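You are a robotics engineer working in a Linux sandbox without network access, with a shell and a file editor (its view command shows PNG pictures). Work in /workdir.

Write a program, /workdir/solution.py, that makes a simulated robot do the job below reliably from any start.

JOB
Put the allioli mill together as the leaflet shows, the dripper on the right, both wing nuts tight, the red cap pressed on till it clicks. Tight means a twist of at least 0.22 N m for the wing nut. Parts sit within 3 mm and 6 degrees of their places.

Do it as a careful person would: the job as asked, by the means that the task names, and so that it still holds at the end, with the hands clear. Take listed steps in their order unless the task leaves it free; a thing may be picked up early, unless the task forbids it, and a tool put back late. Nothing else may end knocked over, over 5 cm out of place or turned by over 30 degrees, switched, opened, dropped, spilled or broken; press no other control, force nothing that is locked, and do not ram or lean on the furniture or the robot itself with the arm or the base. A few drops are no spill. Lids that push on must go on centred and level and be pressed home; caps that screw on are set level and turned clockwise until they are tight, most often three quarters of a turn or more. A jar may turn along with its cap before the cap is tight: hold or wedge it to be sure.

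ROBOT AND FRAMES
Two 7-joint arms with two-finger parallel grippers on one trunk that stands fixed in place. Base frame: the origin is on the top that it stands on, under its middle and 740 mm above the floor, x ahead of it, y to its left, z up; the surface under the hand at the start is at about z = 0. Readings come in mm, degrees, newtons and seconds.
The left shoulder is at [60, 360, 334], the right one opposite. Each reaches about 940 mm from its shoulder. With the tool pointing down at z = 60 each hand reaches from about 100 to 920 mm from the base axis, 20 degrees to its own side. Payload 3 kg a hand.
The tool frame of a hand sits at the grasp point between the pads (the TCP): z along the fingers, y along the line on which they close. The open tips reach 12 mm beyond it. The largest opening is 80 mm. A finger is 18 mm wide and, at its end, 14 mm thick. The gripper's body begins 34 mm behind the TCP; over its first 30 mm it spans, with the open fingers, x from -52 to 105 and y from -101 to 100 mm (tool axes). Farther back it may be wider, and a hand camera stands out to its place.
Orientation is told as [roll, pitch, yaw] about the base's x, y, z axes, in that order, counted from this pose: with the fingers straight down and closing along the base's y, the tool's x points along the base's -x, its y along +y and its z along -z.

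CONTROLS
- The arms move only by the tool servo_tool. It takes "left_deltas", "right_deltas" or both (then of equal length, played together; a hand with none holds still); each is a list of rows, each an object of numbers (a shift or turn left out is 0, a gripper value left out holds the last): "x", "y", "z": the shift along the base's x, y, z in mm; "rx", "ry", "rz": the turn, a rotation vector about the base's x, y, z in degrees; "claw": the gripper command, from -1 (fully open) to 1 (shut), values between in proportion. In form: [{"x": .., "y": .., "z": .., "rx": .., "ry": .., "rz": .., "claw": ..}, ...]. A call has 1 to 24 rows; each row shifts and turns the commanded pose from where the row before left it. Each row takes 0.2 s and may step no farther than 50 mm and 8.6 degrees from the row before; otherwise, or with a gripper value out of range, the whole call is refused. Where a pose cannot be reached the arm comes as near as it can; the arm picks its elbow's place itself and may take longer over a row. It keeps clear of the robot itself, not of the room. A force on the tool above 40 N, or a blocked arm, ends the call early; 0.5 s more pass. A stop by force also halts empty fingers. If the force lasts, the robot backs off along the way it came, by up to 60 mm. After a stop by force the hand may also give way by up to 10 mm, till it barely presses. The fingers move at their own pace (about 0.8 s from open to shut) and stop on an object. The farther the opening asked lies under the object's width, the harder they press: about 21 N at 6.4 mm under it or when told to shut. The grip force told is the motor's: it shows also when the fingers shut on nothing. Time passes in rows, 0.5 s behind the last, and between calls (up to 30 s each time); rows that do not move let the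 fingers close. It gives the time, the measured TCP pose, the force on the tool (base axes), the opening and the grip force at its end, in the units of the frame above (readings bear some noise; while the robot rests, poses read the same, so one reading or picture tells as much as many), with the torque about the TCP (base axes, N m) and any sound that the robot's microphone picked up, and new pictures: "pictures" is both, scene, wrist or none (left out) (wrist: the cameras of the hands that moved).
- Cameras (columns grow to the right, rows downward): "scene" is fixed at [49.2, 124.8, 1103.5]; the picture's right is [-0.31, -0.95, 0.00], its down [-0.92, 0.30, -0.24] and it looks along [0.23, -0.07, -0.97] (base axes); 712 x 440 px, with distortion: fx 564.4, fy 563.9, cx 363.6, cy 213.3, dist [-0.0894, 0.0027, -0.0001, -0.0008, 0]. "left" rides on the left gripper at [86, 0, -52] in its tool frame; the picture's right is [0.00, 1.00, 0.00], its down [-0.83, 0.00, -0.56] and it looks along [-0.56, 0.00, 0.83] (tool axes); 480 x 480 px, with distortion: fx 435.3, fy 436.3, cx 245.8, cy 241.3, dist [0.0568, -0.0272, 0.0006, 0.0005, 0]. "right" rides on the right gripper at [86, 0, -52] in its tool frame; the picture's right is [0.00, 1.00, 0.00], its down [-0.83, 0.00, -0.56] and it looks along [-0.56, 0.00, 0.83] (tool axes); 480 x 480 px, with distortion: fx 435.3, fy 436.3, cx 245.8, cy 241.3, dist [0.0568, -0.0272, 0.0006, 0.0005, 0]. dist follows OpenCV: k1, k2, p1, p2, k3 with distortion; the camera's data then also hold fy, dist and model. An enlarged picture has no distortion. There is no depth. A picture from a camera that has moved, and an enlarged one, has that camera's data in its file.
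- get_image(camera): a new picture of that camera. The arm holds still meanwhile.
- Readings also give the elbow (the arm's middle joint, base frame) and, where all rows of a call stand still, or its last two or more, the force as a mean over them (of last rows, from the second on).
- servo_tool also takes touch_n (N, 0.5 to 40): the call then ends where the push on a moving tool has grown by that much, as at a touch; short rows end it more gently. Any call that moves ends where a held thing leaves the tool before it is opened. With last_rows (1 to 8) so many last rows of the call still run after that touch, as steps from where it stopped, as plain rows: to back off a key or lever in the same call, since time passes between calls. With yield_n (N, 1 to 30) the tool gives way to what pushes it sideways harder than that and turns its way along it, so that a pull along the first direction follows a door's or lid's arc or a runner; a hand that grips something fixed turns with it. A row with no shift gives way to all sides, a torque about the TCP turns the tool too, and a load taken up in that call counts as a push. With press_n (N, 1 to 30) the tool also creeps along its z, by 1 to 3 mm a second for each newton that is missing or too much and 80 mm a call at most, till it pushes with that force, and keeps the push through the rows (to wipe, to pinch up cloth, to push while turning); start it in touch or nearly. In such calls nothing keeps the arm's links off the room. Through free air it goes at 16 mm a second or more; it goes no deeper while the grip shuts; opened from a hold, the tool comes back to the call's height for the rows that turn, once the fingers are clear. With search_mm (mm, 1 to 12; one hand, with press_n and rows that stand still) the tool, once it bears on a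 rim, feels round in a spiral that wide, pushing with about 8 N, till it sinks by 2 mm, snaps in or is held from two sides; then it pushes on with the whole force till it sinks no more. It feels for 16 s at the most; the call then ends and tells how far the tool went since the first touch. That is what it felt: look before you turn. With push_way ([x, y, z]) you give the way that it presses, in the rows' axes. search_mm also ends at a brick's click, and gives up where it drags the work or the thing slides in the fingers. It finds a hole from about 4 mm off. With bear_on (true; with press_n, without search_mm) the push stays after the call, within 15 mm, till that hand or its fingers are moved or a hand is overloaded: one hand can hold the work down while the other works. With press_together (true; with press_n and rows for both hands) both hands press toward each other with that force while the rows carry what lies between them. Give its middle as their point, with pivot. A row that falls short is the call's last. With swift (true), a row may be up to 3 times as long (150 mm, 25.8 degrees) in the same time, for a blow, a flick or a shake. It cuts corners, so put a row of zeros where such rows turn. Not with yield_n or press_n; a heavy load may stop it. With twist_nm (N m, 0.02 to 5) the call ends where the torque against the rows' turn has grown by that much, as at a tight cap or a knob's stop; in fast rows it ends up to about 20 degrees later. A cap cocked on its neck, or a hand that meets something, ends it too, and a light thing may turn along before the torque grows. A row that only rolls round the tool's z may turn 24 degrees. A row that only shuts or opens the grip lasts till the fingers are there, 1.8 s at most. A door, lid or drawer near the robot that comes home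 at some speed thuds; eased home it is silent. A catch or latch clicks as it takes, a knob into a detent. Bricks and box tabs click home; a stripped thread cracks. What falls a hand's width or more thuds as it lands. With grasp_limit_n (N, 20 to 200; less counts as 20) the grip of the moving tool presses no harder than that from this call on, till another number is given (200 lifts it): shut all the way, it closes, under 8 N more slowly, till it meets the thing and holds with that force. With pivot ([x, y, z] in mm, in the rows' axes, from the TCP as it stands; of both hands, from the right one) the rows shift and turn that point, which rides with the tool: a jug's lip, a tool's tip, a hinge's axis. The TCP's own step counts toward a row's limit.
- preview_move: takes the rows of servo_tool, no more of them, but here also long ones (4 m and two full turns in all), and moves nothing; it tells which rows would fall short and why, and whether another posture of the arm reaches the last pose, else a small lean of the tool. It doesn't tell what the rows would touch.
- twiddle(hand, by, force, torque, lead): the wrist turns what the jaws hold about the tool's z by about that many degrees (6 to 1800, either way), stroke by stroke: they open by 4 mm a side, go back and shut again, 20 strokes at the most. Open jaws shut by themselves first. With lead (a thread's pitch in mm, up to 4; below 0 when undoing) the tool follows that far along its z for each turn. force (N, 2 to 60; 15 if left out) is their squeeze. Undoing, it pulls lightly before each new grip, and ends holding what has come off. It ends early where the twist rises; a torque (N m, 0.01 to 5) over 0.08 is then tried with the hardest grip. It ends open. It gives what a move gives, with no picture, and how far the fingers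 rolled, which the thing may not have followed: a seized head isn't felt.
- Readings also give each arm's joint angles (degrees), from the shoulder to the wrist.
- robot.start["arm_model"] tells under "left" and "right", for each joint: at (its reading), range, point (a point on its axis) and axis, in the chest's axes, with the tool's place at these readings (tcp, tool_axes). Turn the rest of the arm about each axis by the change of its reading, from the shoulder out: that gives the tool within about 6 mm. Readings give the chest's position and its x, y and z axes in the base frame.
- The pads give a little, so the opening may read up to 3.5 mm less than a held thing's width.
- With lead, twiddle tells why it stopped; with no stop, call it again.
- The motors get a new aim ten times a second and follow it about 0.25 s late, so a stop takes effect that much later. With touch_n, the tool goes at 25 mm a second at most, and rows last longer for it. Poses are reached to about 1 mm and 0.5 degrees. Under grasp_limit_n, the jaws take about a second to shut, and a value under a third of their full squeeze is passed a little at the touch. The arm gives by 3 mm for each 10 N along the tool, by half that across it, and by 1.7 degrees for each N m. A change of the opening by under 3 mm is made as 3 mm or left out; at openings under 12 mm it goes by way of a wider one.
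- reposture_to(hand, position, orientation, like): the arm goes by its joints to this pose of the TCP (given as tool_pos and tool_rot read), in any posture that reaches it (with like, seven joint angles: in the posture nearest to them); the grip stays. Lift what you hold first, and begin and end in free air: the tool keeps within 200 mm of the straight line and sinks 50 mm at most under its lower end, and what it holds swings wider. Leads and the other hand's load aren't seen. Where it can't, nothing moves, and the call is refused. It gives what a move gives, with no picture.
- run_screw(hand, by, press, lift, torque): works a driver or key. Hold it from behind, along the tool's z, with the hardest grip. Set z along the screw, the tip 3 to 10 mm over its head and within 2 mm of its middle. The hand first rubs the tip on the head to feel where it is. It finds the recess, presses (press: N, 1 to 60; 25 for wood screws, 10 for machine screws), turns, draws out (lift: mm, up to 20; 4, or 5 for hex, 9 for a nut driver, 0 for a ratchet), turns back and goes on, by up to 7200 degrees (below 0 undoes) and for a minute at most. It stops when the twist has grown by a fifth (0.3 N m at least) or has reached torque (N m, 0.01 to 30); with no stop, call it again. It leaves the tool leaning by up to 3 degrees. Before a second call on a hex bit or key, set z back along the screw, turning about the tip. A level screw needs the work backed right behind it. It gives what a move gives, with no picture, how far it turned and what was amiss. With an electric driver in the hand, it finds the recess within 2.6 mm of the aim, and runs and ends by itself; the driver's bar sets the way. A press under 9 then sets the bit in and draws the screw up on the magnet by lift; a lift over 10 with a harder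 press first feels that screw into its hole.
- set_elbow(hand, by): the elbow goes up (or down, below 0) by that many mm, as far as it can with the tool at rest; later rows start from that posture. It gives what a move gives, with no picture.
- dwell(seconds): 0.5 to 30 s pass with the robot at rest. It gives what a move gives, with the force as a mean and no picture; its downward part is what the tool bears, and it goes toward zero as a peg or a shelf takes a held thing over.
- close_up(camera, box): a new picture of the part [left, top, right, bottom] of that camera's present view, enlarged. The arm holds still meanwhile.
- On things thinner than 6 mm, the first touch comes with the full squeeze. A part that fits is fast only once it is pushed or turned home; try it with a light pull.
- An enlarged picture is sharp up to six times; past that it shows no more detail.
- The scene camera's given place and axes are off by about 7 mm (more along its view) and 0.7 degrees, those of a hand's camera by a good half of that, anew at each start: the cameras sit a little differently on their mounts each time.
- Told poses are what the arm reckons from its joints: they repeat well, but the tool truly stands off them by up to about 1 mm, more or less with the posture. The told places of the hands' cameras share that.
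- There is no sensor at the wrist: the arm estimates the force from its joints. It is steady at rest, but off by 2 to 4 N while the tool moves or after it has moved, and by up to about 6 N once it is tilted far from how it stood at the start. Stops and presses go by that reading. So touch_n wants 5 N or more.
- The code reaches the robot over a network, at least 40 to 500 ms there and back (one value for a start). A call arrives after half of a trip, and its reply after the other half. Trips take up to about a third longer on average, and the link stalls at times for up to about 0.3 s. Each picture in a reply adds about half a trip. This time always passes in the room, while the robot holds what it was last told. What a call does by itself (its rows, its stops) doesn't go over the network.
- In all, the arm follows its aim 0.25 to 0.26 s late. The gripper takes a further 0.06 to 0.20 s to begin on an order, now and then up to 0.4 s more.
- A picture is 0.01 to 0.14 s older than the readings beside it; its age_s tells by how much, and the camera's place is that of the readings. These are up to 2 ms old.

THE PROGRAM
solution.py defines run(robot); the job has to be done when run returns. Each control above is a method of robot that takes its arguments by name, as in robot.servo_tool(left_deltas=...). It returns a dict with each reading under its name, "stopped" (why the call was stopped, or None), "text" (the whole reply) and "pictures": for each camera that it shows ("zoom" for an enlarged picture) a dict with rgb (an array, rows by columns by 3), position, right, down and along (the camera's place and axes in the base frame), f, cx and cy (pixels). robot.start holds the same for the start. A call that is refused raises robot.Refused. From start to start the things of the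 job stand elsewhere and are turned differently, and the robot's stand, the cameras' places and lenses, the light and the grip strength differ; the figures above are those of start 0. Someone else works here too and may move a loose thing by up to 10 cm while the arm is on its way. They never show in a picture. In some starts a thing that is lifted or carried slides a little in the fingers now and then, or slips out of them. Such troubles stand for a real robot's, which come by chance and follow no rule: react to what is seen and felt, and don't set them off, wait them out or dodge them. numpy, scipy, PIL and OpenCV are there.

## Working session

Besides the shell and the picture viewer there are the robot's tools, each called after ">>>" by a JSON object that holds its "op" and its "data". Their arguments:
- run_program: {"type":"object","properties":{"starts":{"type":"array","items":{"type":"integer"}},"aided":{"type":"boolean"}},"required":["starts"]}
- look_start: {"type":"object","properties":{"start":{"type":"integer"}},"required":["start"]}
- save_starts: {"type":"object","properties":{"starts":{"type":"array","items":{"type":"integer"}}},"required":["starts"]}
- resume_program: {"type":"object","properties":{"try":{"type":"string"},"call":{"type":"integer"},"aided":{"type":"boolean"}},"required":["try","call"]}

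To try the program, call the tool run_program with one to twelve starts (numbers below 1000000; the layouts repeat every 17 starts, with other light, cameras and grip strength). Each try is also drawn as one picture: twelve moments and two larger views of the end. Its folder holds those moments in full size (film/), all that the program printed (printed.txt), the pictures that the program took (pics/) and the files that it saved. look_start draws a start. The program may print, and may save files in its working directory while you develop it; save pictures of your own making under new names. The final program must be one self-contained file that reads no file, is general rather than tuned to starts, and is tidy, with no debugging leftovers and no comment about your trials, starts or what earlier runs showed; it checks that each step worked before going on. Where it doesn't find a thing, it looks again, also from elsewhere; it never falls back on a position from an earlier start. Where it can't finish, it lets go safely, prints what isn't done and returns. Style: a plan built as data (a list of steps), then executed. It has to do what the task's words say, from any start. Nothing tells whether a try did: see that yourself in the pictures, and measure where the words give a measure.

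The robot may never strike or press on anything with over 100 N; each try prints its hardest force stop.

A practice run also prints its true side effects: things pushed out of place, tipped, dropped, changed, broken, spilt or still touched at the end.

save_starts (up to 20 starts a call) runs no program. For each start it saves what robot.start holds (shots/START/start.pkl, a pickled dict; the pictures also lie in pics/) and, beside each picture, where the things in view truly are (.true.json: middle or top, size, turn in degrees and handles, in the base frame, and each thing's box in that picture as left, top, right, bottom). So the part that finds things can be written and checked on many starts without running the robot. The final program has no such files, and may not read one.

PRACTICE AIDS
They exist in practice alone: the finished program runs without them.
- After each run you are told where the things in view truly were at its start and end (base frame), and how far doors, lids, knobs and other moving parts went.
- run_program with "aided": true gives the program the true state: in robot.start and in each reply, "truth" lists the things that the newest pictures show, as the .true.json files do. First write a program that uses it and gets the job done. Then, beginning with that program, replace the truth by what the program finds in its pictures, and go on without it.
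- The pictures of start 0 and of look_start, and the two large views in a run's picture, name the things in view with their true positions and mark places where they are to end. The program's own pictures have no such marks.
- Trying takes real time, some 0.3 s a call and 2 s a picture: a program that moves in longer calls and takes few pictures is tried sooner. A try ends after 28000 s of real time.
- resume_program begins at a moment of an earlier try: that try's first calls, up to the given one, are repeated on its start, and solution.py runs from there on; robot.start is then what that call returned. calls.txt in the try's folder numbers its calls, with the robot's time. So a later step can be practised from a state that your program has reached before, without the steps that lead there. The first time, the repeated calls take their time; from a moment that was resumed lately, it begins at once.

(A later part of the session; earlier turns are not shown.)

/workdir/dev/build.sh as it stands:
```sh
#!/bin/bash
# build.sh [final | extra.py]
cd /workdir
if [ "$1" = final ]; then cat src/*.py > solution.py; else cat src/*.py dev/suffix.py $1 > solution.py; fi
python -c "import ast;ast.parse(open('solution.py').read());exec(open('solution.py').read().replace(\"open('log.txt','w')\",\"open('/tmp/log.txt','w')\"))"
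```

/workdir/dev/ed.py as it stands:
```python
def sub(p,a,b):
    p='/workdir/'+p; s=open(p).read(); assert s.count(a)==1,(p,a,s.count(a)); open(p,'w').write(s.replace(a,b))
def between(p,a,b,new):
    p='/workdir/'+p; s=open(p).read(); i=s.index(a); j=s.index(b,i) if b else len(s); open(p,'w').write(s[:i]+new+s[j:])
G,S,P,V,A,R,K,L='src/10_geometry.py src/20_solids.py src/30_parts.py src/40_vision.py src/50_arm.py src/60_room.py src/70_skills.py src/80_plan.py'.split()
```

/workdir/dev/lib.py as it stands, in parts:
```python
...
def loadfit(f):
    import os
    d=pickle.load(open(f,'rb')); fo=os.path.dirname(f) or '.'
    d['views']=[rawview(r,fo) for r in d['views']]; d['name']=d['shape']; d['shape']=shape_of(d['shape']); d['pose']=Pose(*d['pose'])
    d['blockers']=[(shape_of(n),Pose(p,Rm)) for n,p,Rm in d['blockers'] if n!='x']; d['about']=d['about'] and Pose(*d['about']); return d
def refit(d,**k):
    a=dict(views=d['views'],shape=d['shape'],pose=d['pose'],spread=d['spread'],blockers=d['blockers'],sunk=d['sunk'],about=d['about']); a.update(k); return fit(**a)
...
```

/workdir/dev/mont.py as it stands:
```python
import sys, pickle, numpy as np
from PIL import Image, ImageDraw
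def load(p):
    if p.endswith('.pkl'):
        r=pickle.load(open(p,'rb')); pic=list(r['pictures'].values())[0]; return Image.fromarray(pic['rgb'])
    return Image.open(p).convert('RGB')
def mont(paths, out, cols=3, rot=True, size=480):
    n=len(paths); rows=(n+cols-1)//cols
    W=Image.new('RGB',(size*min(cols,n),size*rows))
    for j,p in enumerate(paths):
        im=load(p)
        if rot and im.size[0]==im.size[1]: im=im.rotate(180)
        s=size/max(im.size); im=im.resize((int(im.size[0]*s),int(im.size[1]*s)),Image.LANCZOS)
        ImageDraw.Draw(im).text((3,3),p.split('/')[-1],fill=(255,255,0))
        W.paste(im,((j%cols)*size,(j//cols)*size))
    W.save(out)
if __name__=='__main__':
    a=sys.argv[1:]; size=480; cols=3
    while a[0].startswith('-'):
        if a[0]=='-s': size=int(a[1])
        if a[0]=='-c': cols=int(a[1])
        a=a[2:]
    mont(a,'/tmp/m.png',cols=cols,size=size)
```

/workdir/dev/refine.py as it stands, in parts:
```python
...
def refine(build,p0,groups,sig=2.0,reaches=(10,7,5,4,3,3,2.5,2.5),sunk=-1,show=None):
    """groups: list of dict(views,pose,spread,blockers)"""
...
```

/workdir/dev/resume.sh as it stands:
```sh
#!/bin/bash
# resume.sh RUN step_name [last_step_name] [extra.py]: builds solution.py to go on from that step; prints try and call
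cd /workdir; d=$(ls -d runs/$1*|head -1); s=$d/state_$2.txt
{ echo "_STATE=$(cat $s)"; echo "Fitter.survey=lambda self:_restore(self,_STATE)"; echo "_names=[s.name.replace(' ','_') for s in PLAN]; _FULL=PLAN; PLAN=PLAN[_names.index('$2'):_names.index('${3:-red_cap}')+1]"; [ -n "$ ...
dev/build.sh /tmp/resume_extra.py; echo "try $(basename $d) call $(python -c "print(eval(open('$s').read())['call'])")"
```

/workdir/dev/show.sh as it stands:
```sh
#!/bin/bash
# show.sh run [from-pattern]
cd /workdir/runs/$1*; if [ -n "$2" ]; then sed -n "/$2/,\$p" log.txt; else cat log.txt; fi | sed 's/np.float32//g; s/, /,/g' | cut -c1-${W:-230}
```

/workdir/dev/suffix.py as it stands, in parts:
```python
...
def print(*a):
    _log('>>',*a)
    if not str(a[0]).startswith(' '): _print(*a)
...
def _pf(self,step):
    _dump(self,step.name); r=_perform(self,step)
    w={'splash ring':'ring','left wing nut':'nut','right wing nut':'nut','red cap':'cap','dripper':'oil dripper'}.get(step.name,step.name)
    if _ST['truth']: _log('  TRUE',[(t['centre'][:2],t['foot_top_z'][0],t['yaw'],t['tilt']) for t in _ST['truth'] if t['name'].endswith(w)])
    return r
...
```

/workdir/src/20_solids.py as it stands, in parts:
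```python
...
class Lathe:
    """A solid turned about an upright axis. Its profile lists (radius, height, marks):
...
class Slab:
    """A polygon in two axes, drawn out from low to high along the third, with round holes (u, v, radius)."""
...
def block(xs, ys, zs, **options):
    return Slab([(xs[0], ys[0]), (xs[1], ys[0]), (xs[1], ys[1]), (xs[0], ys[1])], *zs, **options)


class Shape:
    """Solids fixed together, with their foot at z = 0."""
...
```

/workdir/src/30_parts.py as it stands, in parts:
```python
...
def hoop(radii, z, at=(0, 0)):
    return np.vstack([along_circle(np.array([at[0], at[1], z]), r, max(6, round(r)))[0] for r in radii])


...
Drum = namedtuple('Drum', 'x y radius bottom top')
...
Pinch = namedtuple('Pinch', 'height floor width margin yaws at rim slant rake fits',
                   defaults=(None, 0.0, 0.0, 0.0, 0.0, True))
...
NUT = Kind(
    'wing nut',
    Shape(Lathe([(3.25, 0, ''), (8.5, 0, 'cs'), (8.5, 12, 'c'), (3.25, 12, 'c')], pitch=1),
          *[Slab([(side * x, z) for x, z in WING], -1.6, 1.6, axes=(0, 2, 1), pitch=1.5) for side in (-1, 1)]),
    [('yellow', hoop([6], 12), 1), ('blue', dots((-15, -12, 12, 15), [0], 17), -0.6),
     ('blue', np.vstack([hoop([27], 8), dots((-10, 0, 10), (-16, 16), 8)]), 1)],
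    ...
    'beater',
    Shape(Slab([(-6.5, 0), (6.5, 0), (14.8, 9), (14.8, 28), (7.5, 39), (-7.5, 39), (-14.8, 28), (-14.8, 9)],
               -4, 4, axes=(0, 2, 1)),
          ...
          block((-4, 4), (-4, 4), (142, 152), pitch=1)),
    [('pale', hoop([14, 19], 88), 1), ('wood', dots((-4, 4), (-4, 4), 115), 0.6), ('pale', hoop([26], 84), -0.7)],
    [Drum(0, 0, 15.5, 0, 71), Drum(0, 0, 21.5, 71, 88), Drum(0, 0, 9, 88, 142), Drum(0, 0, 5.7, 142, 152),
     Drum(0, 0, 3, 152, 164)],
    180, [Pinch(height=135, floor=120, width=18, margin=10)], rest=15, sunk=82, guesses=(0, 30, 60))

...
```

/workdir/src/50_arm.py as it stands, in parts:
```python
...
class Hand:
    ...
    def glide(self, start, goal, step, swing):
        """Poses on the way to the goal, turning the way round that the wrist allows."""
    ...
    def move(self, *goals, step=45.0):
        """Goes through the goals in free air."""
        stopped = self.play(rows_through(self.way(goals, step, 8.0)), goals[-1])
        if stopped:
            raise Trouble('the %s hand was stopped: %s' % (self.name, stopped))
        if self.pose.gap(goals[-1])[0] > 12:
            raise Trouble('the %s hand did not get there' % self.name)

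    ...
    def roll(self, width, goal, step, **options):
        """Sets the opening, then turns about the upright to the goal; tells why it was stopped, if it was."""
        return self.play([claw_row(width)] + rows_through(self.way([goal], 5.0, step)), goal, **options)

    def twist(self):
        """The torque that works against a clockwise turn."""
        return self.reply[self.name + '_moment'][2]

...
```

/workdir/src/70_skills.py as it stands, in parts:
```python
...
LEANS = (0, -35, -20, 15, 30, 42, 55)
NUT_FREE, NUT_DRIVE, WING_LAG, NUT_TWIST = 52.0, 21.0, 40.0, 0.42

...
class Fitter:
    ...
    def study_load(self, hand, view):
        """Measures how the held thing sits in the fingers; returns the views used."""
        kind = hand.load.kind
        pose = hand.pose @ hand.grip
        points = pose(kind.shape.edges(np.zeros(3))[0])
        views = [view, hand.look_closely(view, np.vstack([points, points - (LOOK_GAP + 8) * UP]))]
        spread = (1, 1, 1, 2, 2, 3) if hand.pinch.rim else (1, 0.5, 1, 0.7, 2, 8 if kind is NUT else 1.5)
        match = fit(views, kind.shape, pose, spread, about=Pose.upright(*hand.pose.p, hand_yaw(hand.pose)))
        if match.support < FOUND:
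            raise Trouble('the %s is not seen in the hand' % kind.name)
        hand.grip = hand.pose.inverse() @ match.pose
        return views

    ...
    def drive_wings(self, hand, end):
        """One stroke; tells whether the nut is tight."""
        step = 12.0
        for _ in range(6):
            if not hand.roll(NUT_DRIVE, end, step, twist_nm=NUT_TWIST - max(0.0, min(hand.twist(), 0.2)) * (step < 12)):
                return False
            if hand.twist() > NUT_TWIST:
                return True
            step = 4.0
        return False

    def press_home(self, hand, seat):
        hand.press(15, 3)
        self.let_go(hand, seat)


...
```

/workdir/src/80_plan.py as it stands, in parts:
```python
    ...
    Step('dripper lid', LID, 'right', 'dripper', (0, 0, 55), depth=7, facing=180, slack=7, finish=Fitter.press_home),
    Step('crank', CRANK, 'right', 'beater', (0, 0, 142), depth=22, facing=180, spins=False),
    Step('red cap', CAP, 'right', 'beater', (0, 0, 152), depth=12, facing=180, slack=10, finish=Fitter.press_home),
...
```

```bash
cd /workdir; W=170 dev/show.sh 026 | tail -n +14 | grep -v "servo r 1[01] .* op 51"
```

```text
[109   170]     servo l 24  [352.4,-150.4,126.5] [0.0,0.2,-144.2] F [-1.5,-1.6,1.9] Mz -0.08 op 14.9 [19,32,42,118,-32,42,-63]  
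[110   173]     servo l 11  [402.0,-150.9,27.9] [-0.1,0.1,161.1] F [-0.9,-2.4,1.4] Mz -0.02 op 14.9 [17,50,40,108,-49,41,-112]  
[112   173]   fit f005 NUT p [404.4,-150.2,13.6] yaw -177.0 tilt 0.4 d [-2.6,-1.4,0.2] [0.1,-0.6,-8.6] sup 0.84 n 232
[113   177]     servo l 8 {'touch_n': 6.0} [398.9,-151.0,14.3] [0.0,0.5,161.2] F [-0.9,0.1,1.8] Mz -0.17 op 14.9  STOP stopped in row 8 (left hand): touch
[114   178]     servo l 1  [398.9,-151.0,14.3] [0.0,0.5,161.2] F [-0.9,0.1,1.6] Mz -0.17 op 32.9   
[115   179]     servo l 2  [398.6,-149.9,29.3] [0.0,0.5,161.2] F [0.2,-1.3,0.3] Mz -0.11 op 32.9   
[116   181]     servo l 2  [398.4,-150.1,74.6] [0.0,0.5,161.2] F [-0.5,-2.6,0.4] Mz -0.13 op 32.9   
[118   186]     servo l 24  [382.0,247.8,371.4] [0.0,30.0,-22.7] F [-0.5,-2.1,0.8] Mz -0.22 op 32.9 [-14,-21,30,130,5,99,-11]  
[119   188]     servo l 4  [380.0,300.0,409.9] [-0.2,33.9,-0.1] F [-0.6,-0.9,0.2] Mz -0.3 op 32.9   
[120   188]   fit f006 NUT p [400.9,-150.3,0.0] yaw -177.2 tilt 0.0 d [0.2,0.4,0.0] [0.0,0.0,-0.2] sup 0.81 n 205
[120   188]   fit f007 NUT p [450.5,-98.7,0.0] yaw 132.3 tilt 0.0 d [0.0,0.0,0.0] [0.0,0.0,-12.7] sup 0.90 n 202
[122   190]     servo r 1  [382.0,-299.3,410.6] [-0.1,34.0,0.0] F [1.3,-0.8,0.2] Mz 0.03 op 31.7   
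[123   193]     servo r 11  [401.3,-151.1,74.3] [-0.1,0.1,2.6] F [-1.8,-1.3,0.8] Mz 0.13 op 31.7 [14,10,15,155,-10,15,36]  
[123   193]  approach ('wing nut','right','pinch',0,'yaw',3,'lean',0,'open',31,'room 20.1 strain 0.00') 1.2s
[124   193]   fit f008 NUT p [401.7,-150.7,0.0] yaw -176.9 tilt 0.0 d [-0.7,0.4,0.0] [0.0,0.0,0.3] sup 0.96 n 227
[125   195]     servo r 5 {'touch_n': 8.0} [401.9,-150.9,53.9] [-0.1,0.1,3.2] F [0.8,-1.4,2.0] Mz 0.02 op 31.7   
[126   198]     servo r 8 {'touch_n': 8.0} [402.8,-151.1,14.0] [-0.1,0.1,3.2] F [-0.1,0.0,1.9] Mz 0.03 op 31.7   
[127   198]   fit f009 NUT p [401.6,-150.7,0.0] yaw -177.4 tilt 0.0 d [0.1,-0.0,0.0] [0.0,0.0,-0.5] sup 0.90 n 191
[128   199]     servo r 1  [401.9,-150.9,14.1] [-0.1,0.1,2.6] F [-0.3,-1.1,1.3] Mz 0.0 op 31.7   
[129   200]     servo r 1  [401.8,-150.8,13.9] [-0.1,0.1,2.7] F [-0.3,-1.0,1.3] Mz -0.01 op 16.0   
[130   202]     servo r 3  [401.6,-151.2,25.8] [-0.1,0.1,2.7] F [0.0,-2.1,-1.1] Mz -0.14 op 16.0   
[132   206]     servo r 16  [300.6,86.5,160.6] [0.1,-0.1,0.4] F [0.3,-1.0,1.9] Mz 0.05 op 16.0 [27,11,34,136,-10,36,69]  
[134   206]   fit f010 NUT p [300.2,86.3,146.3] yaw -179.6 tilt 0.3 d [-0.2,-0.2,-0.4] [-0.5,0.2,0.1] sup 0.79 n 278
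[134   206]   fit f011 BASE p [301.5,0.6,0.1] yaw -89.7 tilt 0.0 d [0.2,0.4,0.0] [0.0,0.0,-0.0] sup 0.91 n 172
[135   208]     servo r 2  [301.5,85.7,149.7] [0.5,0.0,0.4] F [0.3,-2.1,0.4] Mz 0.1 op 16.0   
[136   210]     servo r 6 {'touch_n': 6.0} [301.4,85.0,139.7] [0.4,0.0,0.4] F [0.1,-2.8,2.1] Mz 0.04 op 16.0  STOP stopped in row 6 (right hand): touch
[136   210] >>    short -0.7
[137   213]     servo r 9  [302.2,85.7,137.0] [0.1,-0.3,-179.5] F [0.0,-2.9,-0.1] Mz -0.02 op 52.0 [-2,26,62,134,-37,40,-93]  
[138   218]     servo r 17 {'twist_nm': 0.42} [301.7,86.3,137.2] [0.3,-0.1,-4.1] F [-1.1,-1.4,-1.1] Mz 0.01 op 21.1 [31,14,30,136,-13,32,75]  
[139   221]     servo r 11  [302.0,85.4,137.9] [-0.2,-0.1,-143.3] F [0.1,-2.0,0.1] Mz 0.14 op 52.0 [-7,32,67,133,-45,43,-124]  
[140   226]     servo r 20 {'twist_nm': 0.42} [301.3,86.2,137.8] [0.0,0.2,-3.7] F [-1.3,0.0,-0.6] Mz 0.09 op 21.2 [31,14,30,136,-12,33,74]  
[141   230]     servo r 11  [301.4,85.6,137.6] [-0.3,-0.1,-143.3] F [0.1,0.0,0.5] Mz 0.08 op 52.2 [-7,31,67,133,-44,43,-125]  
[142   235]     servo r 20 {'twist_nm': 0.42} [301.4,86.3,137.5] [0.0,-0.1,-4.0] F [0.7,-1.8,-0.7] Mz 0.15 op 21.2 [31,14,29,136,-13,33,74]  
[143   238]     servo r 11  [301.1,85.6,137.7] [0.0,0.0,-143.1] F [1.3,0.5,-1.6] Mz 0.0 op 52.2 [-7,31,66,133,-44,42,-125]  
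[144   243]     servo r 20 {'twist_nm': 0.42} [301.1,86.3,137.0] [0.1,-0.1,-3.5] F [0.1,-2.0,-1.1] Mz 0.02 op 21.2 [32,14,29,136,-13,32,74]  
[145   246]     servo r 11  [301.6,86.2,137.8] [-0.3,-0.2,-143.1] F [0.5,-0.2,0.5] Mz -0.05 op 52.2 [-7,31,66,133,-44,42,-125]  
[146   251]     servo r 20 {'twist_nm': 0.42} [301.9,86.2,137.9] [0.1,-0.1,-3.8] F [-3.0,-1.2,1.1] Mz 0.02 op 22.0 [32,14,29,136,-12,33,74]  
[147   255]     servo r 11  [301.6,85.7,137.0] [0.0,0.2,-142.8] F [1.1,-1.1,0.7] Mz -0.01 op 52.0 [-6,30,66,133,-44,42,-125]  
[148   260]     servo r 20 {'twist_nm': 0.42} [301.5,86.1,137.7] [-0.1,0.0,-3.8] F [0.6,1.6,0.0] Mz 0.1 op 21.2 [32,14,29,136,-12,33,74]  
[149   263]     servo r 11  [301.5,86.1,138.0] [0.0,0.1,-142.9] F [1.0,-1.1,1.4] Mz 0.06 op 52.2 [-6,30,66,133,-43,42,-126]  
[150   268]     servo r 20 {'twist_nm': 0.42} [301.5,86.1,137.5] [0.1,0.0,-4.0] F [-0.8,-1.1,0.1] Mz 0.01 op 21.8 [32,14,28,136,-12,32,74]  
[152   277]     servo r 20 {'twist_nm': 0.42} [301.3,86.2,137.5] [-0.1,0.1,-3.7] F [-0.8,-0.9,0.0] Mz -0.03 op 20.9 [32,14,28,136,-12,33,74]  
[154   285]     servo r 20 {'twist_nm': 0.42} [301.4,85.9,137.6] [0.1,0.1,-4.1] F [-1.3,0.3,-0.6] Mz -0.02 op 21.1 [32,14,28,136,-12,33,74]  
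[155   288]     servo r 11  [302.2,85.9,137.6] [0.0,0.0,-143.2] F [-0.4,0.3,1.4] Mz -0.06 op 52.0 [-5,30,65,133,-42,42,-126]  
[156   294]     servo r 20 {'twist_nm': 0.42} [301.3,86.2,138.0] [-0.3,-0.1,-3.8] F [-1.2,0.1,-1.3] Mz 0.09 op 21.2 [33,14,28,136,-12,33,74]  
[157   297]     servo r 11  [301.8,86.2,137.9] [0.0,0.0,-142.8] F [-0.1,-2.0,0.4] Mz -0.02 op 52.0 [-5,29,65,133,-42,41,-127]  
[158   302]     servo r 20 {'twist_nm': 0.42} [301.3,86.3,137.6] [0.3,-0.1,-4.3] F [-1.8,-0.8,-0.6] Mz -0.02 op 21.2 [33,13,28,136,-12,32,74]  
[159   305]     servo r 11  [301.3,85.9,137.8] [-0.1,-0.2,-143.3] F [-0.3,-2.0,0.8] Mz -0.08 op 52.2 [-4,28,64,134,-41,41,-127]  
[160   311]     servo r 20 {'twist_nm': 0.42} [301.5,86.5,137.8] [-0.2,-0.1,-3.5] F [-0.4,-0.2,0.4] Mz 0.03 op 21.2 [34,13,27,136,-12,33,73]  
[161   314]     servo r 11  [301.8,86.1,137.1] [-0.1,0.1,-142.8] F [-1.0,-1.7,-0.7] Mz 0.04 op 52.2 [-5,29,64,134,-42,41,-127]  
[162   317]     servo r 20 {'twist_nm': 0.42} [301.5,84.3,137.1] [0.1,0.1,112.6] F [1.1,-1.2,-1.1] Mz 0.01 op 19.3 [13,18,46,136,-23,34,-35] STOP stopped in row 11 (right
[163   318]     servo r 24 {'twist_nm': 0.41} [301.6,84.1,137.1] [0.1,0.1,108.9] F [0.2,-1.3,1.0] Mz 0.38 op 19.8 [14,17,46,136,-22,34,-32] STOP stopped in row 4 (right h
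[164   320]     servo r 24 {'twist_nm': 0.21999999999999997} [301.4,84.1,137.1] [0.1,0.1,106.0] F [0.1,-1.6,-0.1] Mz 0.2 op 19.6 [15,17,45,136,-22,34,-29] STOP stopped in
[165   321]     servo r 24 {'twist_nm': 0.21999999999999997} [301.4,84.1,137.1] [0.1,0.1,104.8] F [-1.3,-2.5,-0.1] Mz 0.11 op 19.6 [15,17,45,136,-21,34,-28] STOP stopped 
[166   322]     servo r 24 {'twist_nm': 0.31} [301.4,83.9,137.1] [0.1,0.1,102.5] F [-0.8,-1.7,2.1] Mz 0.11 op 19.4 [15,17,44,136,-21,34,-26] STOP stopped in row 4 (right 
[167   324]     servo r 24 {'twist_nm': 0.31} [301.3,83.9,137.0] [0.2,0.1,99.9] F [-2.3,-0.4,2.9] Mz 0.32 op 20.0 [16,17,44,136,-21,34,-24] STOP stopped in row 4 (right h
[168   326]     servo r 7  [301.2,84.8,137.0] [0.1,0.0,-143.6] F [-1.3,-2.5,-1.0] Mz 0.0 op 51.8   
[169   329]     servo r 20 {'twist_nm': 0.42} [301.0,84.8,137.2] [0.1,0.0,170.0] F [0.0,-2.3,0.5] Mz -0.02 op 19.1 [4,21,55,135,-30,36,-87] STOP stopped in row 6 (right h
[170   333]     servo r 24 {'twist_nm': 0.42} [300.4,84.5,137.1] [0.2,0.2,100.1] F [1.1,-2.4,1.3] Mz 0.52 op 16.9 [17,16,43,136,-20,34,-24] STOP stopped in row 21 (right 
[171   335]     servo r 3  [300.8,84.6,137.2] [0.3,0.2,109.2] F [0.7,-1.7,0.5] Mz 0.04 op 52.4   
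[172   337]     servo r 5  [300.8,84.6,197.2] [0.3,0.2,109.3] F [0.9,-2.1,-1.4] Mz 0.0 op 52.4   
[172   337]   TRUE [([300.0,85.0],120.0,-44.0,0),([451.0,-100.0],0.0,-48.0,0)]
[172   337] >> right wing nut
[174   341]     servo r 17  [381.5,-299.9,409.6] [-0.3,33.9,-0.5] F [2.3,-1.8,0.6] Mz 0.0 op 52.4 [-18,-20,22,125,8,108,1]  
[175   341]   fit f012 NUT p [450.7,-98.6,0.0] yaw 132.7 tilt 0.0 d [-0.0,-0.2,0.0] [0.0,0.0,0.4] sup 0.92 n 190
[177   343]     servo r 1  [381.5,-299.7,409.5] [-0.3,33.9,-0.4] F [2.4,-1.8,0.5] Mz 0.0 op 52.4   
[178   346]     servo r 11  [450.5,-98.6,74.6] [-0.2,0.2,42.4] F [1.0,-3.6,0.2] Mz -0.02 op 52.4 [-1,20,31,142,-27,23,11]  
[178   346]  approach ('wing nut','right','pinch',2,'yaw',43,'lean',0,'open',51.4,'room 17.5 strain 0.00') 1.1s
[179   346]   fit f013 NUT p [451.5,-99.5,0.0] yaw 132.6 tilt 0.0 d [-1.2,-0.0,0.0] [0.0,0.0,-0.1] sup 0.97 n 193
[180   348]     servo r 5 {'touch_n': 8.0} [452.1,-99.5,54.3] [-0.2,0.1,42.4] F [-0.6,-0.2,0.2] Mz 0.05 op 52.4   
[181   350]     servo r 9 {'touch_n': 8.0} [452.1,-99.9,13.8] [0.1,0.1,42.7] F [0.2,-0.6,0.8] Mz 0.17 op 52.4 [7,30,20,138,-36,17,18]  
[182   350]   fit f014 NUT p [451.6,-99.3,0.0] yaw 132.2 tilt 0.0 d [0.1,-0.2,0.0] [0.0,0.0,-0.4] sup 0.92 n 184
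[183   352]     servo r 1  [452.1,-99.8,13.9] [0.1,0.0,42.2] F [0.7,-1.3,0.4] Mz 0.13 op 52.4   
[184   352]     servo r 1  [451.9,-98.8,14.2] [0.1,0.0,42.2] F [0.6,-0.5,0.0] Mz 0.14 op 52.4   
[185   353]     servo r 1  [452.0,-98.9,14.2] [0.1,0.0,42.2] F [0.7,-0.6,0.0] Mz 0.15 op 52.4   
[186   355]     servo r 1  [452.0,-98.9,14.2] [0.1,0.0,42.2] F [0.9,-0.5,0.1] Mz 0.14 op 37.3   
[187   357]     servo r 3  [452.0,-99.4,25.8] [0.1,0.0,42.2] F [0.2,-1.1,0.7] Mz -0.07 op 37.3   
[189   360]     servo r 13  [300.9,-84.2,160.6] [0.2,0.1,0.5] F [0.6,-0.6,-1.4] Mz 0.02 op 37.3 [0,-18,54,161,28,33,28]  
[191   360]   fit f015 NUT p [300.4,-84.1,146.6] yaw 90.8 tilt 0.3 d [0.1,0.1,0.2] [-0.4,-0.1,0.3] sup 0.88 n 330
[191   360]   fit f016 BASE p [300.6,0.5,0.1] yaw -89.7 tilt 0.0 d [0.4,-0.4,0.0] [0.0,0.0,-0.0] sup 0.86 n 166
[192   362]     servo r 2  [301.1,-84.6,149.5] [0.6,-0.1,0.1] F [-0.1,-2.2,-2.2] Mz 0.12 op 37.3   
[193   363]     servo r 1  [301.1,-84.6,149.3] [0.6,-0.1,0.1] F [0.1,-1.9,-2.1] Mz 0.09 op 37.3   
[194   365]     servo r 6 {'touch_n': 6.0} [301.5,-84.9,140.3] [0.5,-0.1,0.1] F [0.2,-2.6,-1.1] Mz 0.01 op 37.3  STOP stopped in row 6 (right hand): touch
[194   365] >>    short 0.2
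[195   367]     servo r 5  [301.1,-84.7,136.9] [0.2,0.2,90.6] F [1.7,-0.1,-1.7] Mz 0.09 op 52.2   
[196   370]     servo r 10 {'twist_nm': 0.42} [300.9,-84.5,137.0] [0.0,0.2,-16.7] F [-1.2,0.5,-0.8] Mz 0.06 op 21.4 [-6,-13,60,161,25,27,48]  
[197   374]     servo r 11  [301.0,-85.1,137.1] [0.2,-0.1,-155.6] F [1.0,-0.5,1.6] Mz 0.12 op 52.4 [28,-8,23,162,7,25,-160]  
[198   380]     servo r 20 {'twist_nm': 0.42} [300.8,-84.8,137.1] [0.0,0.1,-16.7] F [0.3,-2.3,0.1] Mz 0.06 op 21.2 [-5,-13,60,162,25,27,48]  
[199   383]     servo r 11  [301.1,-84.6,137.3] [0.1,0.0,-156.0] F [0.2,-1.0,0.3] Mz 0.02 op 52.2 [28,-8,23,162,7,25,-160]  
[200   388]     servo r 20 {'twist_nm': 0.42} [300.8,-84.5,137.6] [-0.1,-0.1,-16.8] F [-0.3,-2.0,0.2] Mz 0.02 op 21.2 [-5,-13,59,162,24,27,49]  
[201   391]     servo r 11  [300.7,-84.9,136.9] [0.1,0.2,-155.7] F [1.3,-0.5,0.7] Mz -0.03 op 52.2 [28,-8,22,162,7,25,-160]  
[202   396]     servo r 20 {'twist_nm': 0.42} [300.7,-84.4,137.2] [-0.1,0.1,-16.6] F [-1.8,-0.7,-0.6] Mz 0.04 op 21.2 [-5,-13,59,162,24,27,48]  
[203   400]     servo r 11  [300.8,-84.4,137.0] [0.0,0.3,-156.0] F [-0.2,-1.3,0.8] Mz -0.06 op 52.2 [28,-8,22,162,7,25,-160]  
[204   405]     servo r 20 {'twist_nm': 0.42} [301.0,-84.5,137.5] [-0.2,0.0,-16.6] F [-1.2,-0.5,0.5] Mz -0.07 op 21.4 [-4,-12,58,162,23,27,49]  
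[205   408]     servo r 11  [301.3,-84.0,137.5] [-0.1,0.0,-155.8] F [2.5,-0.7,-0.5] Mz 0.09 op 52.4 [29,-8,22,162,7,25,-160]  
[206   413]     servo r 20 {'twist_nm': 0.42} [300.9,-84.7,136.9] [0.2,-0.1,-16.4] F [-0.3,-1.1,1.2] Mz -0.07 op 21.2 [-4,-12,58,162,24,27,49]  
[207   417]     servo r 11  [301.4,-84.3,136.9] [-0.2,0.2,-155.9] F [-1.2,-0.5,0.0] Mz 0.07 op 52.4 [29,-8,22,162,7,25,-160]  
[208   422]     servo r 20 {'twist_nm': 0.42} [300.9,-84.4,137.0] [-0.1,0.0,-16.6] F [0.5,-0.8,1.5] Mz 0.0 op 21.2 [-3,-12,57,162,23,27,49]  
[209   425]     servo r 11  [300.6,-84.3,137.0] [0.0,0.0,-155.7] F [0.0,-3.0,0.4] Mz 0.02 op 52.0 [29,-8,22,162,7,25,-160]  
[210   430]     servo r 20 {'twist_nm': 0.42} [301.1,-84.5,137.0] [-0.2,0.1,-16.7] F [0.6,-1.7,0.4] Mz 0.04 op 21.2 [-3,-12,57,162,23,27,50]  
[211   434]     servo r 11  [300.8,-84.4,136.9] [-0.1,0.2,-155.8] F [2.0,-1.0,0.6] Mz -0.05 op 52.2 [29,-8,21,162,7,25,-160]  
[212   439]     servo r 20 {'twist_nm': 0.42} [301.1,-84.4,137.4] [0.1,-0.1,-16.5] F [0.7,-1.7,-0.3] Mz 0.06 op 21.2 [-3,-12,57,162,23,27,50]  
[213   442]     servo r 11  [301.2,-84.8,137.3] [-0.1,0.2,-155.9] F [-0.7,-1.0,0.1] Mz 0.02 op 52.2 [29,-8,21,162,7,25,-160]  
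[214   447]     servo r 20 {'twist_nm': 0.42} [300.7,-84.6,137.4] [-0.1,0.0,-16.7] F [0.3,0.7,-0.2] Mz -0.03 op 21.4 [-2,-12,56,162,22,27,50]  
[215   450]     servo r 11  [301.2,-84.2,137.3] [0.0,0.0,-155.8] F [0.2,-1.0,1.0] Mz -0.09 op 52.4 [30,-8,21,162,6,25,-160]  
[216   456]     servo r 20 {'twist_nm': 0.42} [301.1,-84.4,137.1] [0.2,-0.1,-16.4] F [0.0,-0.3,0.9] Mz 0.02 op 21.2 [-3,-12,57,162,23,26,49]  
[217   460]     servo r 11  [300.6,-84.7,137.0] [-0.2,0.1,-156.1] F [-0.1,-1.0,1.4] Mz 0.01 op 52.0 [29,-8,21,162,7,25,-160]  
[218   465]     servo r 20 {'twist_nm': 0.42} [301.0,-84.5,137.1] [-0.3,0.2,-16.5] F [-0.1,-0.6,-0.1] Mz 0.03 op 21.2 [-3,-12,56,161,22,27,50]  
[219   468]     servo r 11  [300.6,-84.9,136.9] [-0.2,0.2,-155.9] F [-1.1,-2.8,-0.2] Mz -0.13 op 52.2 [30,-8,21,163,7,25,-160]  
[220   474]     servo r 20 {'twist_nm': 0.42} [299.8,-84.8,137.2] [0.0,0.1,32.8] F [0.5,-0.3,0.4] Mz 0.07 op 21.8 [8,-10,45,162,16,26,5] STOP stopped in row 17 (right han
[221   476]     servo r 14 {'twist_nm': 0.35} [300.1,-84.8,136.9] [0.0,0.1,21.4] F [-0.3,-1.0,1.5] Mz 0.51 op 20.7 [6,-10,46,162,17,26,16] STOP stopped in row 5 (right ha
[222   478]     servo r 3  [300.3,-84.8,136.8] [0.0,0.1,30.8] F [-0.8,-1.0,-1.1] Mz 0.04 op 52.0   
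[223   480]     servo r 5  [299.4,-84.5,197.6] [0.0,0.0,30.9] F [-1.2,-1.0,-1.5] Mz 0.01 op 52.0   
[223   480]   TRUE [([300.0,85.0],120.0,-44.0,0),([300.0,-85.0],120.0,-117.0,0)]
[223   480] >> beater
[225   483]     servo r 9  [380.8,-299.3,409.9] [0.0,33.8,-0.1] F [1.0,-0.4,0.6] Mz 0.0 op 52.0 [-7,-20,13,125,7,108,4]  
[226   483]   fit f017 BEATER p [459.9,-336.6,15.0] yaw 169.0 tilt 0.0 d [-0.1,0.2,0.0] [0.0,0.0,7.4] sup 0.88 n 359
[228   485]     servo r 1  [380.8,-299.2,409.8] [0.0,33.9,-0.2] F [1.4,-0.5,0.5] Mz -0.01 op 38.0   
[229   487]     servo r 10  [460.6,-336.9,209.8] [0.0,0.1,45.0] F [-1.0,-1.4,2.3] Mz 0.12 op 38.0 [-3,-14,6,154,2,40,-43]  
[229   487]  approach ('beater','right','pinch',0,'yaw',45,'lean',0,'open',38,'room 5.0 strain 0.00') 1.2s
[230   487]   fit f018 BEATER p [459.7,-337.0,15.0] yaw 170.3 tilt 0.0 d [0.2,0.4,0.0] [0.0,0.0,1.3] sup 0.86 n 343
[231   489]     servo r 4 {'touch_n': 8.0} [460.4,-337.1,190.0] [0.0,0.1,46.0] F [-0.9,-1.9,1.6] Mz 0.01 op 38.0   
[232   492]     servo r 9 {'touch_n': 8.0} [460.3,-336.8,149.9] [0.0,0.1,45.9] F [0.8,-1.6,2.4] Mz 0.12 op 38.0 [-3,-4,7,156,1,29,-43]  
[233   492]   fit f019 BEATER p [460.0,-336.7,15.0] yaw 169.8 tilt 0.0 d [-0.3,-0.3,0.0] [0.0,0.0,-0.5] sup 0.81 n 257
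[234   494]     servo r 1  [460.3,-336.8,150.0] [0.0,0.1,46.5] F [0.8,-1.7,2.4] Mz 0.09 op 17.3   
[235   495]     servo r 3  [459.6,-336.6,162.2] [0.0,0.1,46.5] F [-0.7,-2.0,-1.9] Mz -0.14 op 17.3   
[237   500]     servo r 20  [301.3,-0.7,268.8] [-0.2,0.2,146.7] F [0.2,-0.5,0.8] Mz 0.04 op 17.3 [36,-16,20,145,7,50,-96]  
[239   500]   fit f020 BEATER p [306.1,-2.0,134.3] yaw -90.0 tilt 1.5 d [-4.4,-1.1,0.5] [0.2,1.4,0.0] sup 0.67 n 686
[239   500]   fit f021 BRIDGE p [301.6,1.3,106.1] yaw -89.8 tilt 0.0 d [-1.4,0.1,0.0] [0.0,0.0,-0.0] sup 0.92 n 457
[240   502]     servo r 2  [300.1,0.8,257.9] [-0.2,-1.3,146.6] F [0.5,-0.6,2.1] Mz 0.03 op 17.3   
[241   507]     servo r 20 {'touch_n': 6.0} [300.1,0.7,180.0] [-0.1,-1.2,146.7] F [-0.9,-3.0,-0.5] Mz -0.01 op 17.3 [35,-5,21,150,5,35,-94]  
[242   509]     servo r 6 {'touch_n': 6.0} [300.1,0.6,172.5] [-0.2,-1.2,146.7] F [-0.7,-1.5,2.0] Mz 0.03 op 17.3  STOP stopped in row 6 (right hand): touch
[242   509] >>    short 0.8
[243   510]     servo r 1  [300.1,0.6,172.5] [-0.2,-1.2,146.7] F [-0.9,-1.6,1.7] Mz 0.04 op 38.2   
[244   511]     servo r 2  [300.0,0.7,187.6] [-0.2,-1.2,146.6] F [-0.2,0.4,-0.3] Mz -0.11 op 38.2   
[245   512]     servo r 2  [301.1,-0.7,232.9] [-0.2,-1.2,146.7] F [0.1,-1.8,1.0] Mz 0.07 op 38.2   
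[245   512]   TRUE [([301.0,1.0],37.0,0.0,0)]
[247   517]     servo r 21  [380.6,-298.6,409.1] [0.4,33.7,0.3] F [0.5,-0.7,0.9] Mz -0.06 op 38.2 [-5,-20,12,126,7,107,4]  
```

```bash
cd /workdir/runs/026_start3; python ../../dev/mont.py -s 500 -c 3 f005_NUT.jpg f010_NUT.jpg f018_BEATER.jpg f019_BEATER.jpg f020_BEATER.jpg f021_BRIDGE.jpg
```

```text
(no output)
```

View /tmp/m.png

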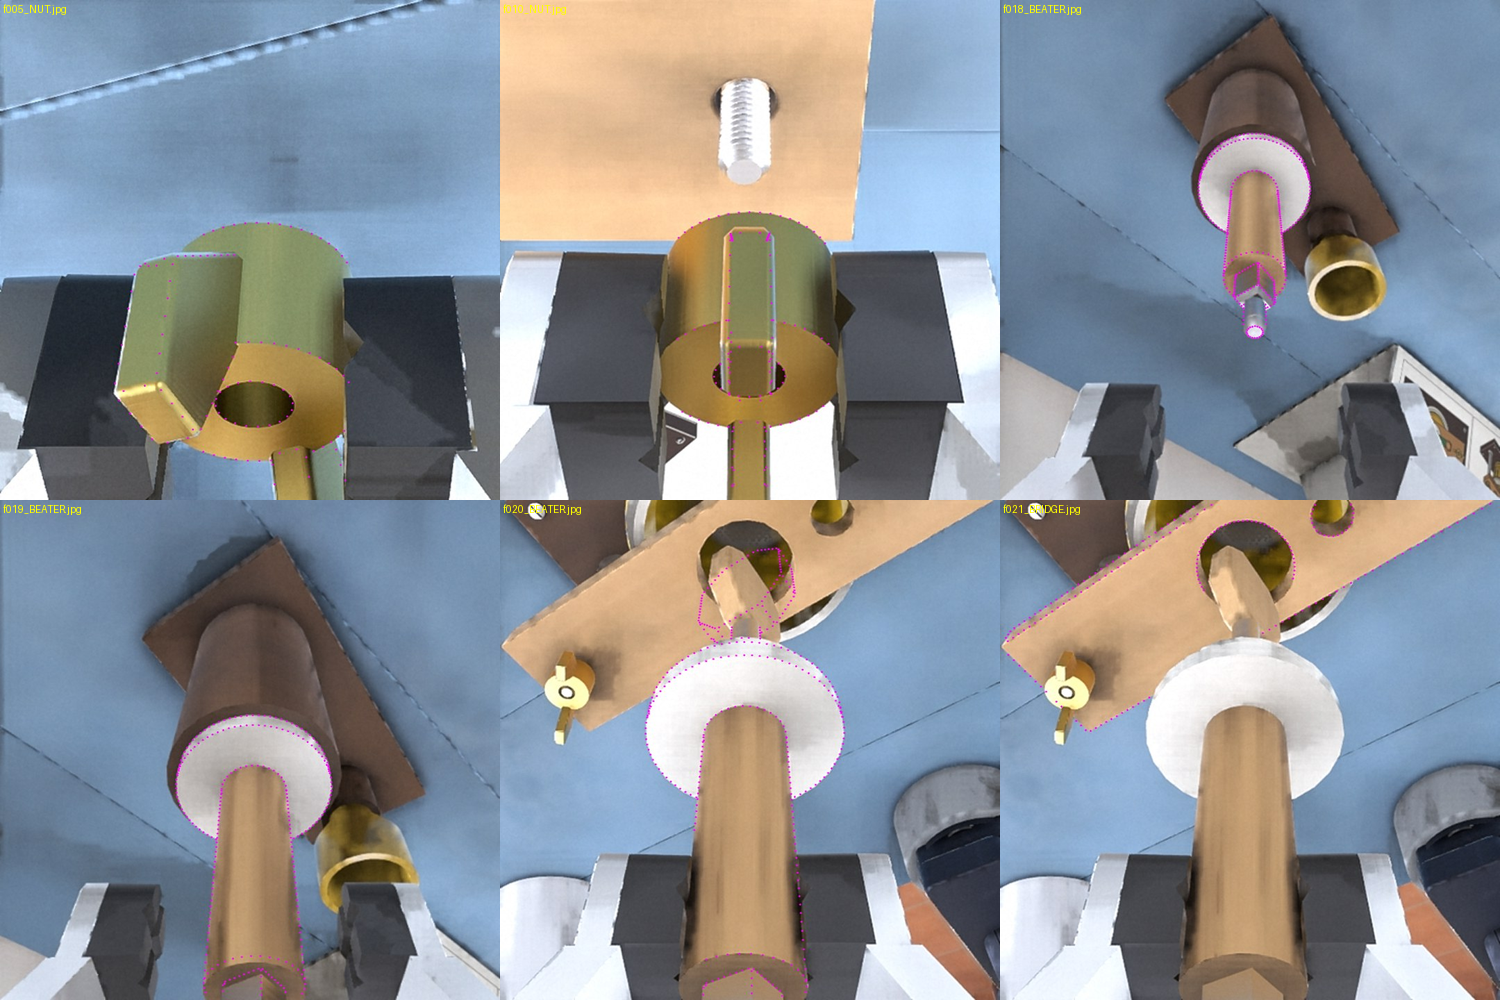

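```bash
cd /workdir; cat > /tmp/r.py <<'E'
exec(open('/workdir/dev/refine.py').read())
R='/workdir/runs/026_start3/'
def build(rc,zc,rs,zs,sq,zq,rt,zt,rt2,zt2):
    return Shape(Lathe([(0,71,''),(17.5, 71, ''), (17.5, 83, ''),
                 (rc, 83, 'cs'), (rc, zc, 'c'), (rs, zc, 'cs'), (rs, zs, 'c'), (rt, zs, ''), (rt, zq+1, 's'),
                 (rt, zt2, ''), (rt2, zt, 'c'), (0, zt, '')], pitch=1.5),
          block((-sq, sq), (-sq, sq), (zs, zq), pitch=1))
gs=[]
for n,sp in ((18,(1,1,.3,.3,.3,3)),(19,(1,1,.3,.3,.3,3)),(20,(3,3,.5,1,1,3))):
    d=loadfit(R+'f%03d.pkl'%n); m=refit(d); gs.append(dict(views=d['views'],pose=m.pose,spread=sp,sunk=82))
p,ch=refine(build,dict(rc=(21.5,.5),zc=(88,.5),rs=(9,.5),zs=(142,1),sq=(4,.5),zq=(152,1),rt=(2.9,.5),zt=(164,.5),rt2=(2,.5),zt2=(162,.3)),gs,show=[0,1,2])
print(np.round(ch,2))
E
python /tmp/r.py
```

```text
rc=21.50(0.07), zc=88.02(0.17), rs=8.95(0.04), zs=142.96(0.19), sq=4.04(0.06), zq=151.95(0.35), rt=2.78(0.19), zt=163.98(0.29), rt2=2.05(0.14), zt2=162.00(0.30) inliers 0.93
[[ 0.01  0.04 -0.    0.02 -0.01  0.07]
 [ 0.18  0.16  0.11  0.05 -0.08 -0.34]
 [-1.2  -1.76 -0.21 -1.05  0.71  0.02]]
```

View /tmp/m.png

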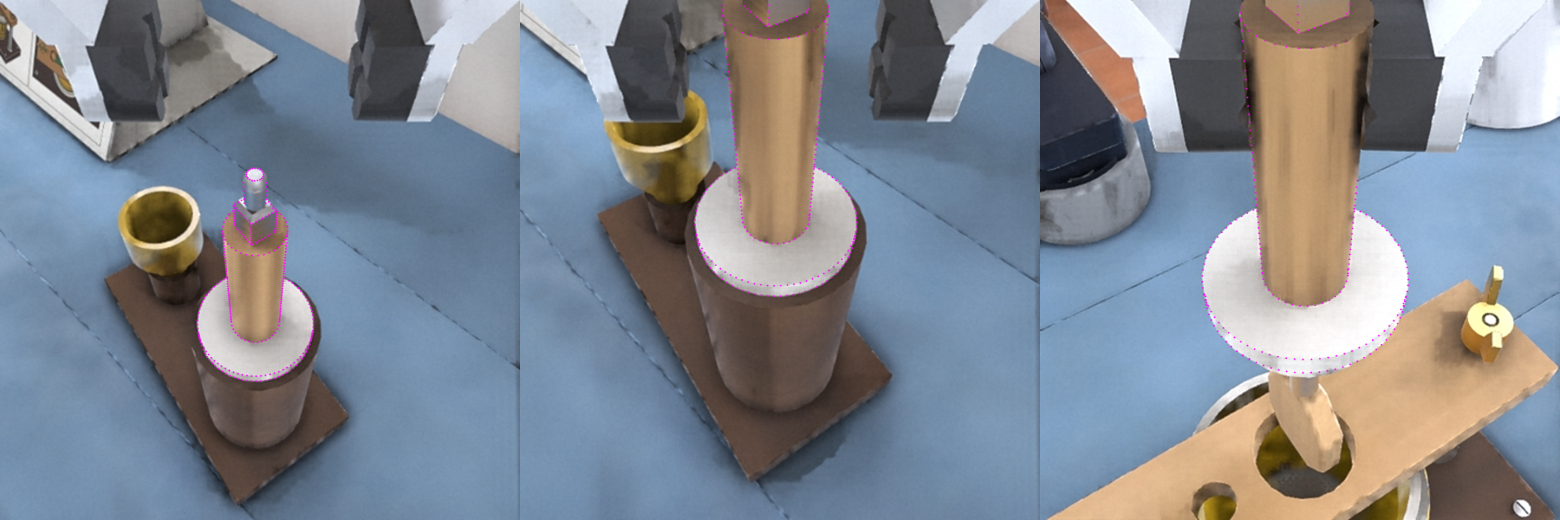

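```bash
cd /workdir; python - <<'E'
exec(open('dev/ed.py').read())
between(P,"    Shape(Slab([(-6.5, 0)","    [('pale', hoop([14, 19], 88)",'''    Shape(Lathe([(0, 0, ''), (4, 0, ''), (4, 71, ''), (17.5, 71, ''), (17.5, 83, ''), (21.5, 83, 'cs'), (21.5, 88, 'c'),
                 (8.95, 88, 'cs'), (8.95, 143, 'c'), (2.8, 143, ''), (2.8, 153, 's'), (2.8, 162, ''), (2, 164, 'c'),
                 (0, 164, '')], pitch=1.5),
          block((-4, 4), (-4, 4), (143, 152), pitch=1)),
''')
sub(P,"Drum(0, 0, 9, 88, 142), Drum(0, 0, 5.7, 142, 152)","Drum(0, 0, 9, 88, 143), Drum(0, 0, 5.7, 143, 152)")
sub(P,"180, [Pinch(height=135, floor=120, width=18, margin=10)]","90, [Pinch(height=138, floor=120, width=18, margin=10)]")
sub(L,"(0, 0, 142), depth=22","(0, 0, 143), depth=21")
between(K,"        step = 12.0\n","    def press_home",'''        if hand.roll(NUT_DRIVE, end, 12.0, twist_nm=NUT_TWIST):
            for pose in hand.glide(hand.aim, end, 5.0, 4.0):
                hand.move(pose)
                if hand.twist() > NUT_TWIST:
                    return True
        return False

''')
sub(K,"40.0, 0.42","40.0, 0.45")
sub(K,"else (1, 0.5, 1, 0.7, 2, 8 if kind is NUT else 1.5)","else (2, 0.5, 1, 0.7, 2, 8 if kind is NUT else 1.5)")
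E
sed -i 's/_dump(self,step.name); r=_perform(self,step)/_dump(self,step.name); r=_perform(self,step); _dump(self,"after_"+step.name)/' dev/suffix.py
dev/resume.sh 026 beater
```

```text
try 026_start3 call Traceback (most recent call last):
  File "<string>", line 1, in <module>
    print(eval(open('runs/026_start3/state_beater.txt').read())['call'])
          ~~~~^^^^^^^^^^^^^^^^^^^^^^^^^^^^^^^^^^^^^^^^^^^^^^^^^
  File "<string>", line 1, in <module>
    print(eval(open('runs/026_start3/state_beater.txt').read())['call'])
    
NameError: name 'np' is not defined
```

>>> {"op": "resume_program", "data": {"try": "026_start3", "call": 223, "aided": true}}

```text
start 3: the program ran to its end; ended at 711 s after 168 calls; force stops 0; side effects: none; picture: runs/027_start3/film.png
truly, at the start (base frame, mm): small yellow mortar middle [226.0, 226.0, 31.0], turned -80.0 degrees; splash ring middle [223.0, 378.0, 13.0], turned -79.0 degrees; mill bridge middle [438.0, 266.0, 21.0], turned -87.0 degrees; amber oil dripper middle [474.0, -254.0, 47.0], turned -100.0 degrees; dripper lid middle [308.0, -289.0, 12.0], turned -97.0 degrees; beater middle [459.0, -337.0, 97.0], turned -100.0 degrees; green crank middle [359.0, -401.0, 20.0], turned -93.0 degrees; wing nut middle [210.0, -148.0, 11.0], turned -139.0 degrees; wing nut middle [451.0, -100.0, 11.0], turned -48.0 degrees; red hub cap middle [292.0, -187.0, 9.0], turned -71.0 degrees; allioli mill leaflet middle [602.0, 84.0, 133.0], turned -89.0 degrees; beater holder middle [466.0, -298.0, 49.0], turned -100.0 degrees; bridge rest middle [438.0, 266.0, 7.0], turned -87.0 degrees
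truly, at the end (base frame, mm): small yellow mortar middle [300.0, 0.0, 49.0], turned -94.0 degrees; splash ring middle [300.0, -1.0, 86.0], turned -151.0 degrees; mill bridge middle [300.0, 0.0, 113.0], turned -90.0 degrees; amber oil dripper middle [301.0, -35.0, 129.0], turned -71.0 degrees; dripper lid middle [301.0, -35.0, 164.0], turned -66.0 degrees; beater middle [301.0, 0.0, 119.0], turned -90.0 degrees; green crank middle [325.0, 0.0, 200.0], turned 180.0 degrees; wing nut middle [300.0, 85.0, 131.0], turned -44.0 degrees; wing nut middle [300.0, -85.0, 131.0], turned -116.0 degrees; red hub cap middle [301.0, 0.0, 200.0], turned -56.0 degrees; beater holder middle [466.0, -298.0, 49.0], turned -100.0 degrees; bridge rest middle [438.0, 266.0, 7.0], turned -87.0 degrees; allioli mill leaflet middle [602.0, 84.0, 133.0], turned -89.0 degrees
beater
dripper
dripper lid
crank
red cap
```

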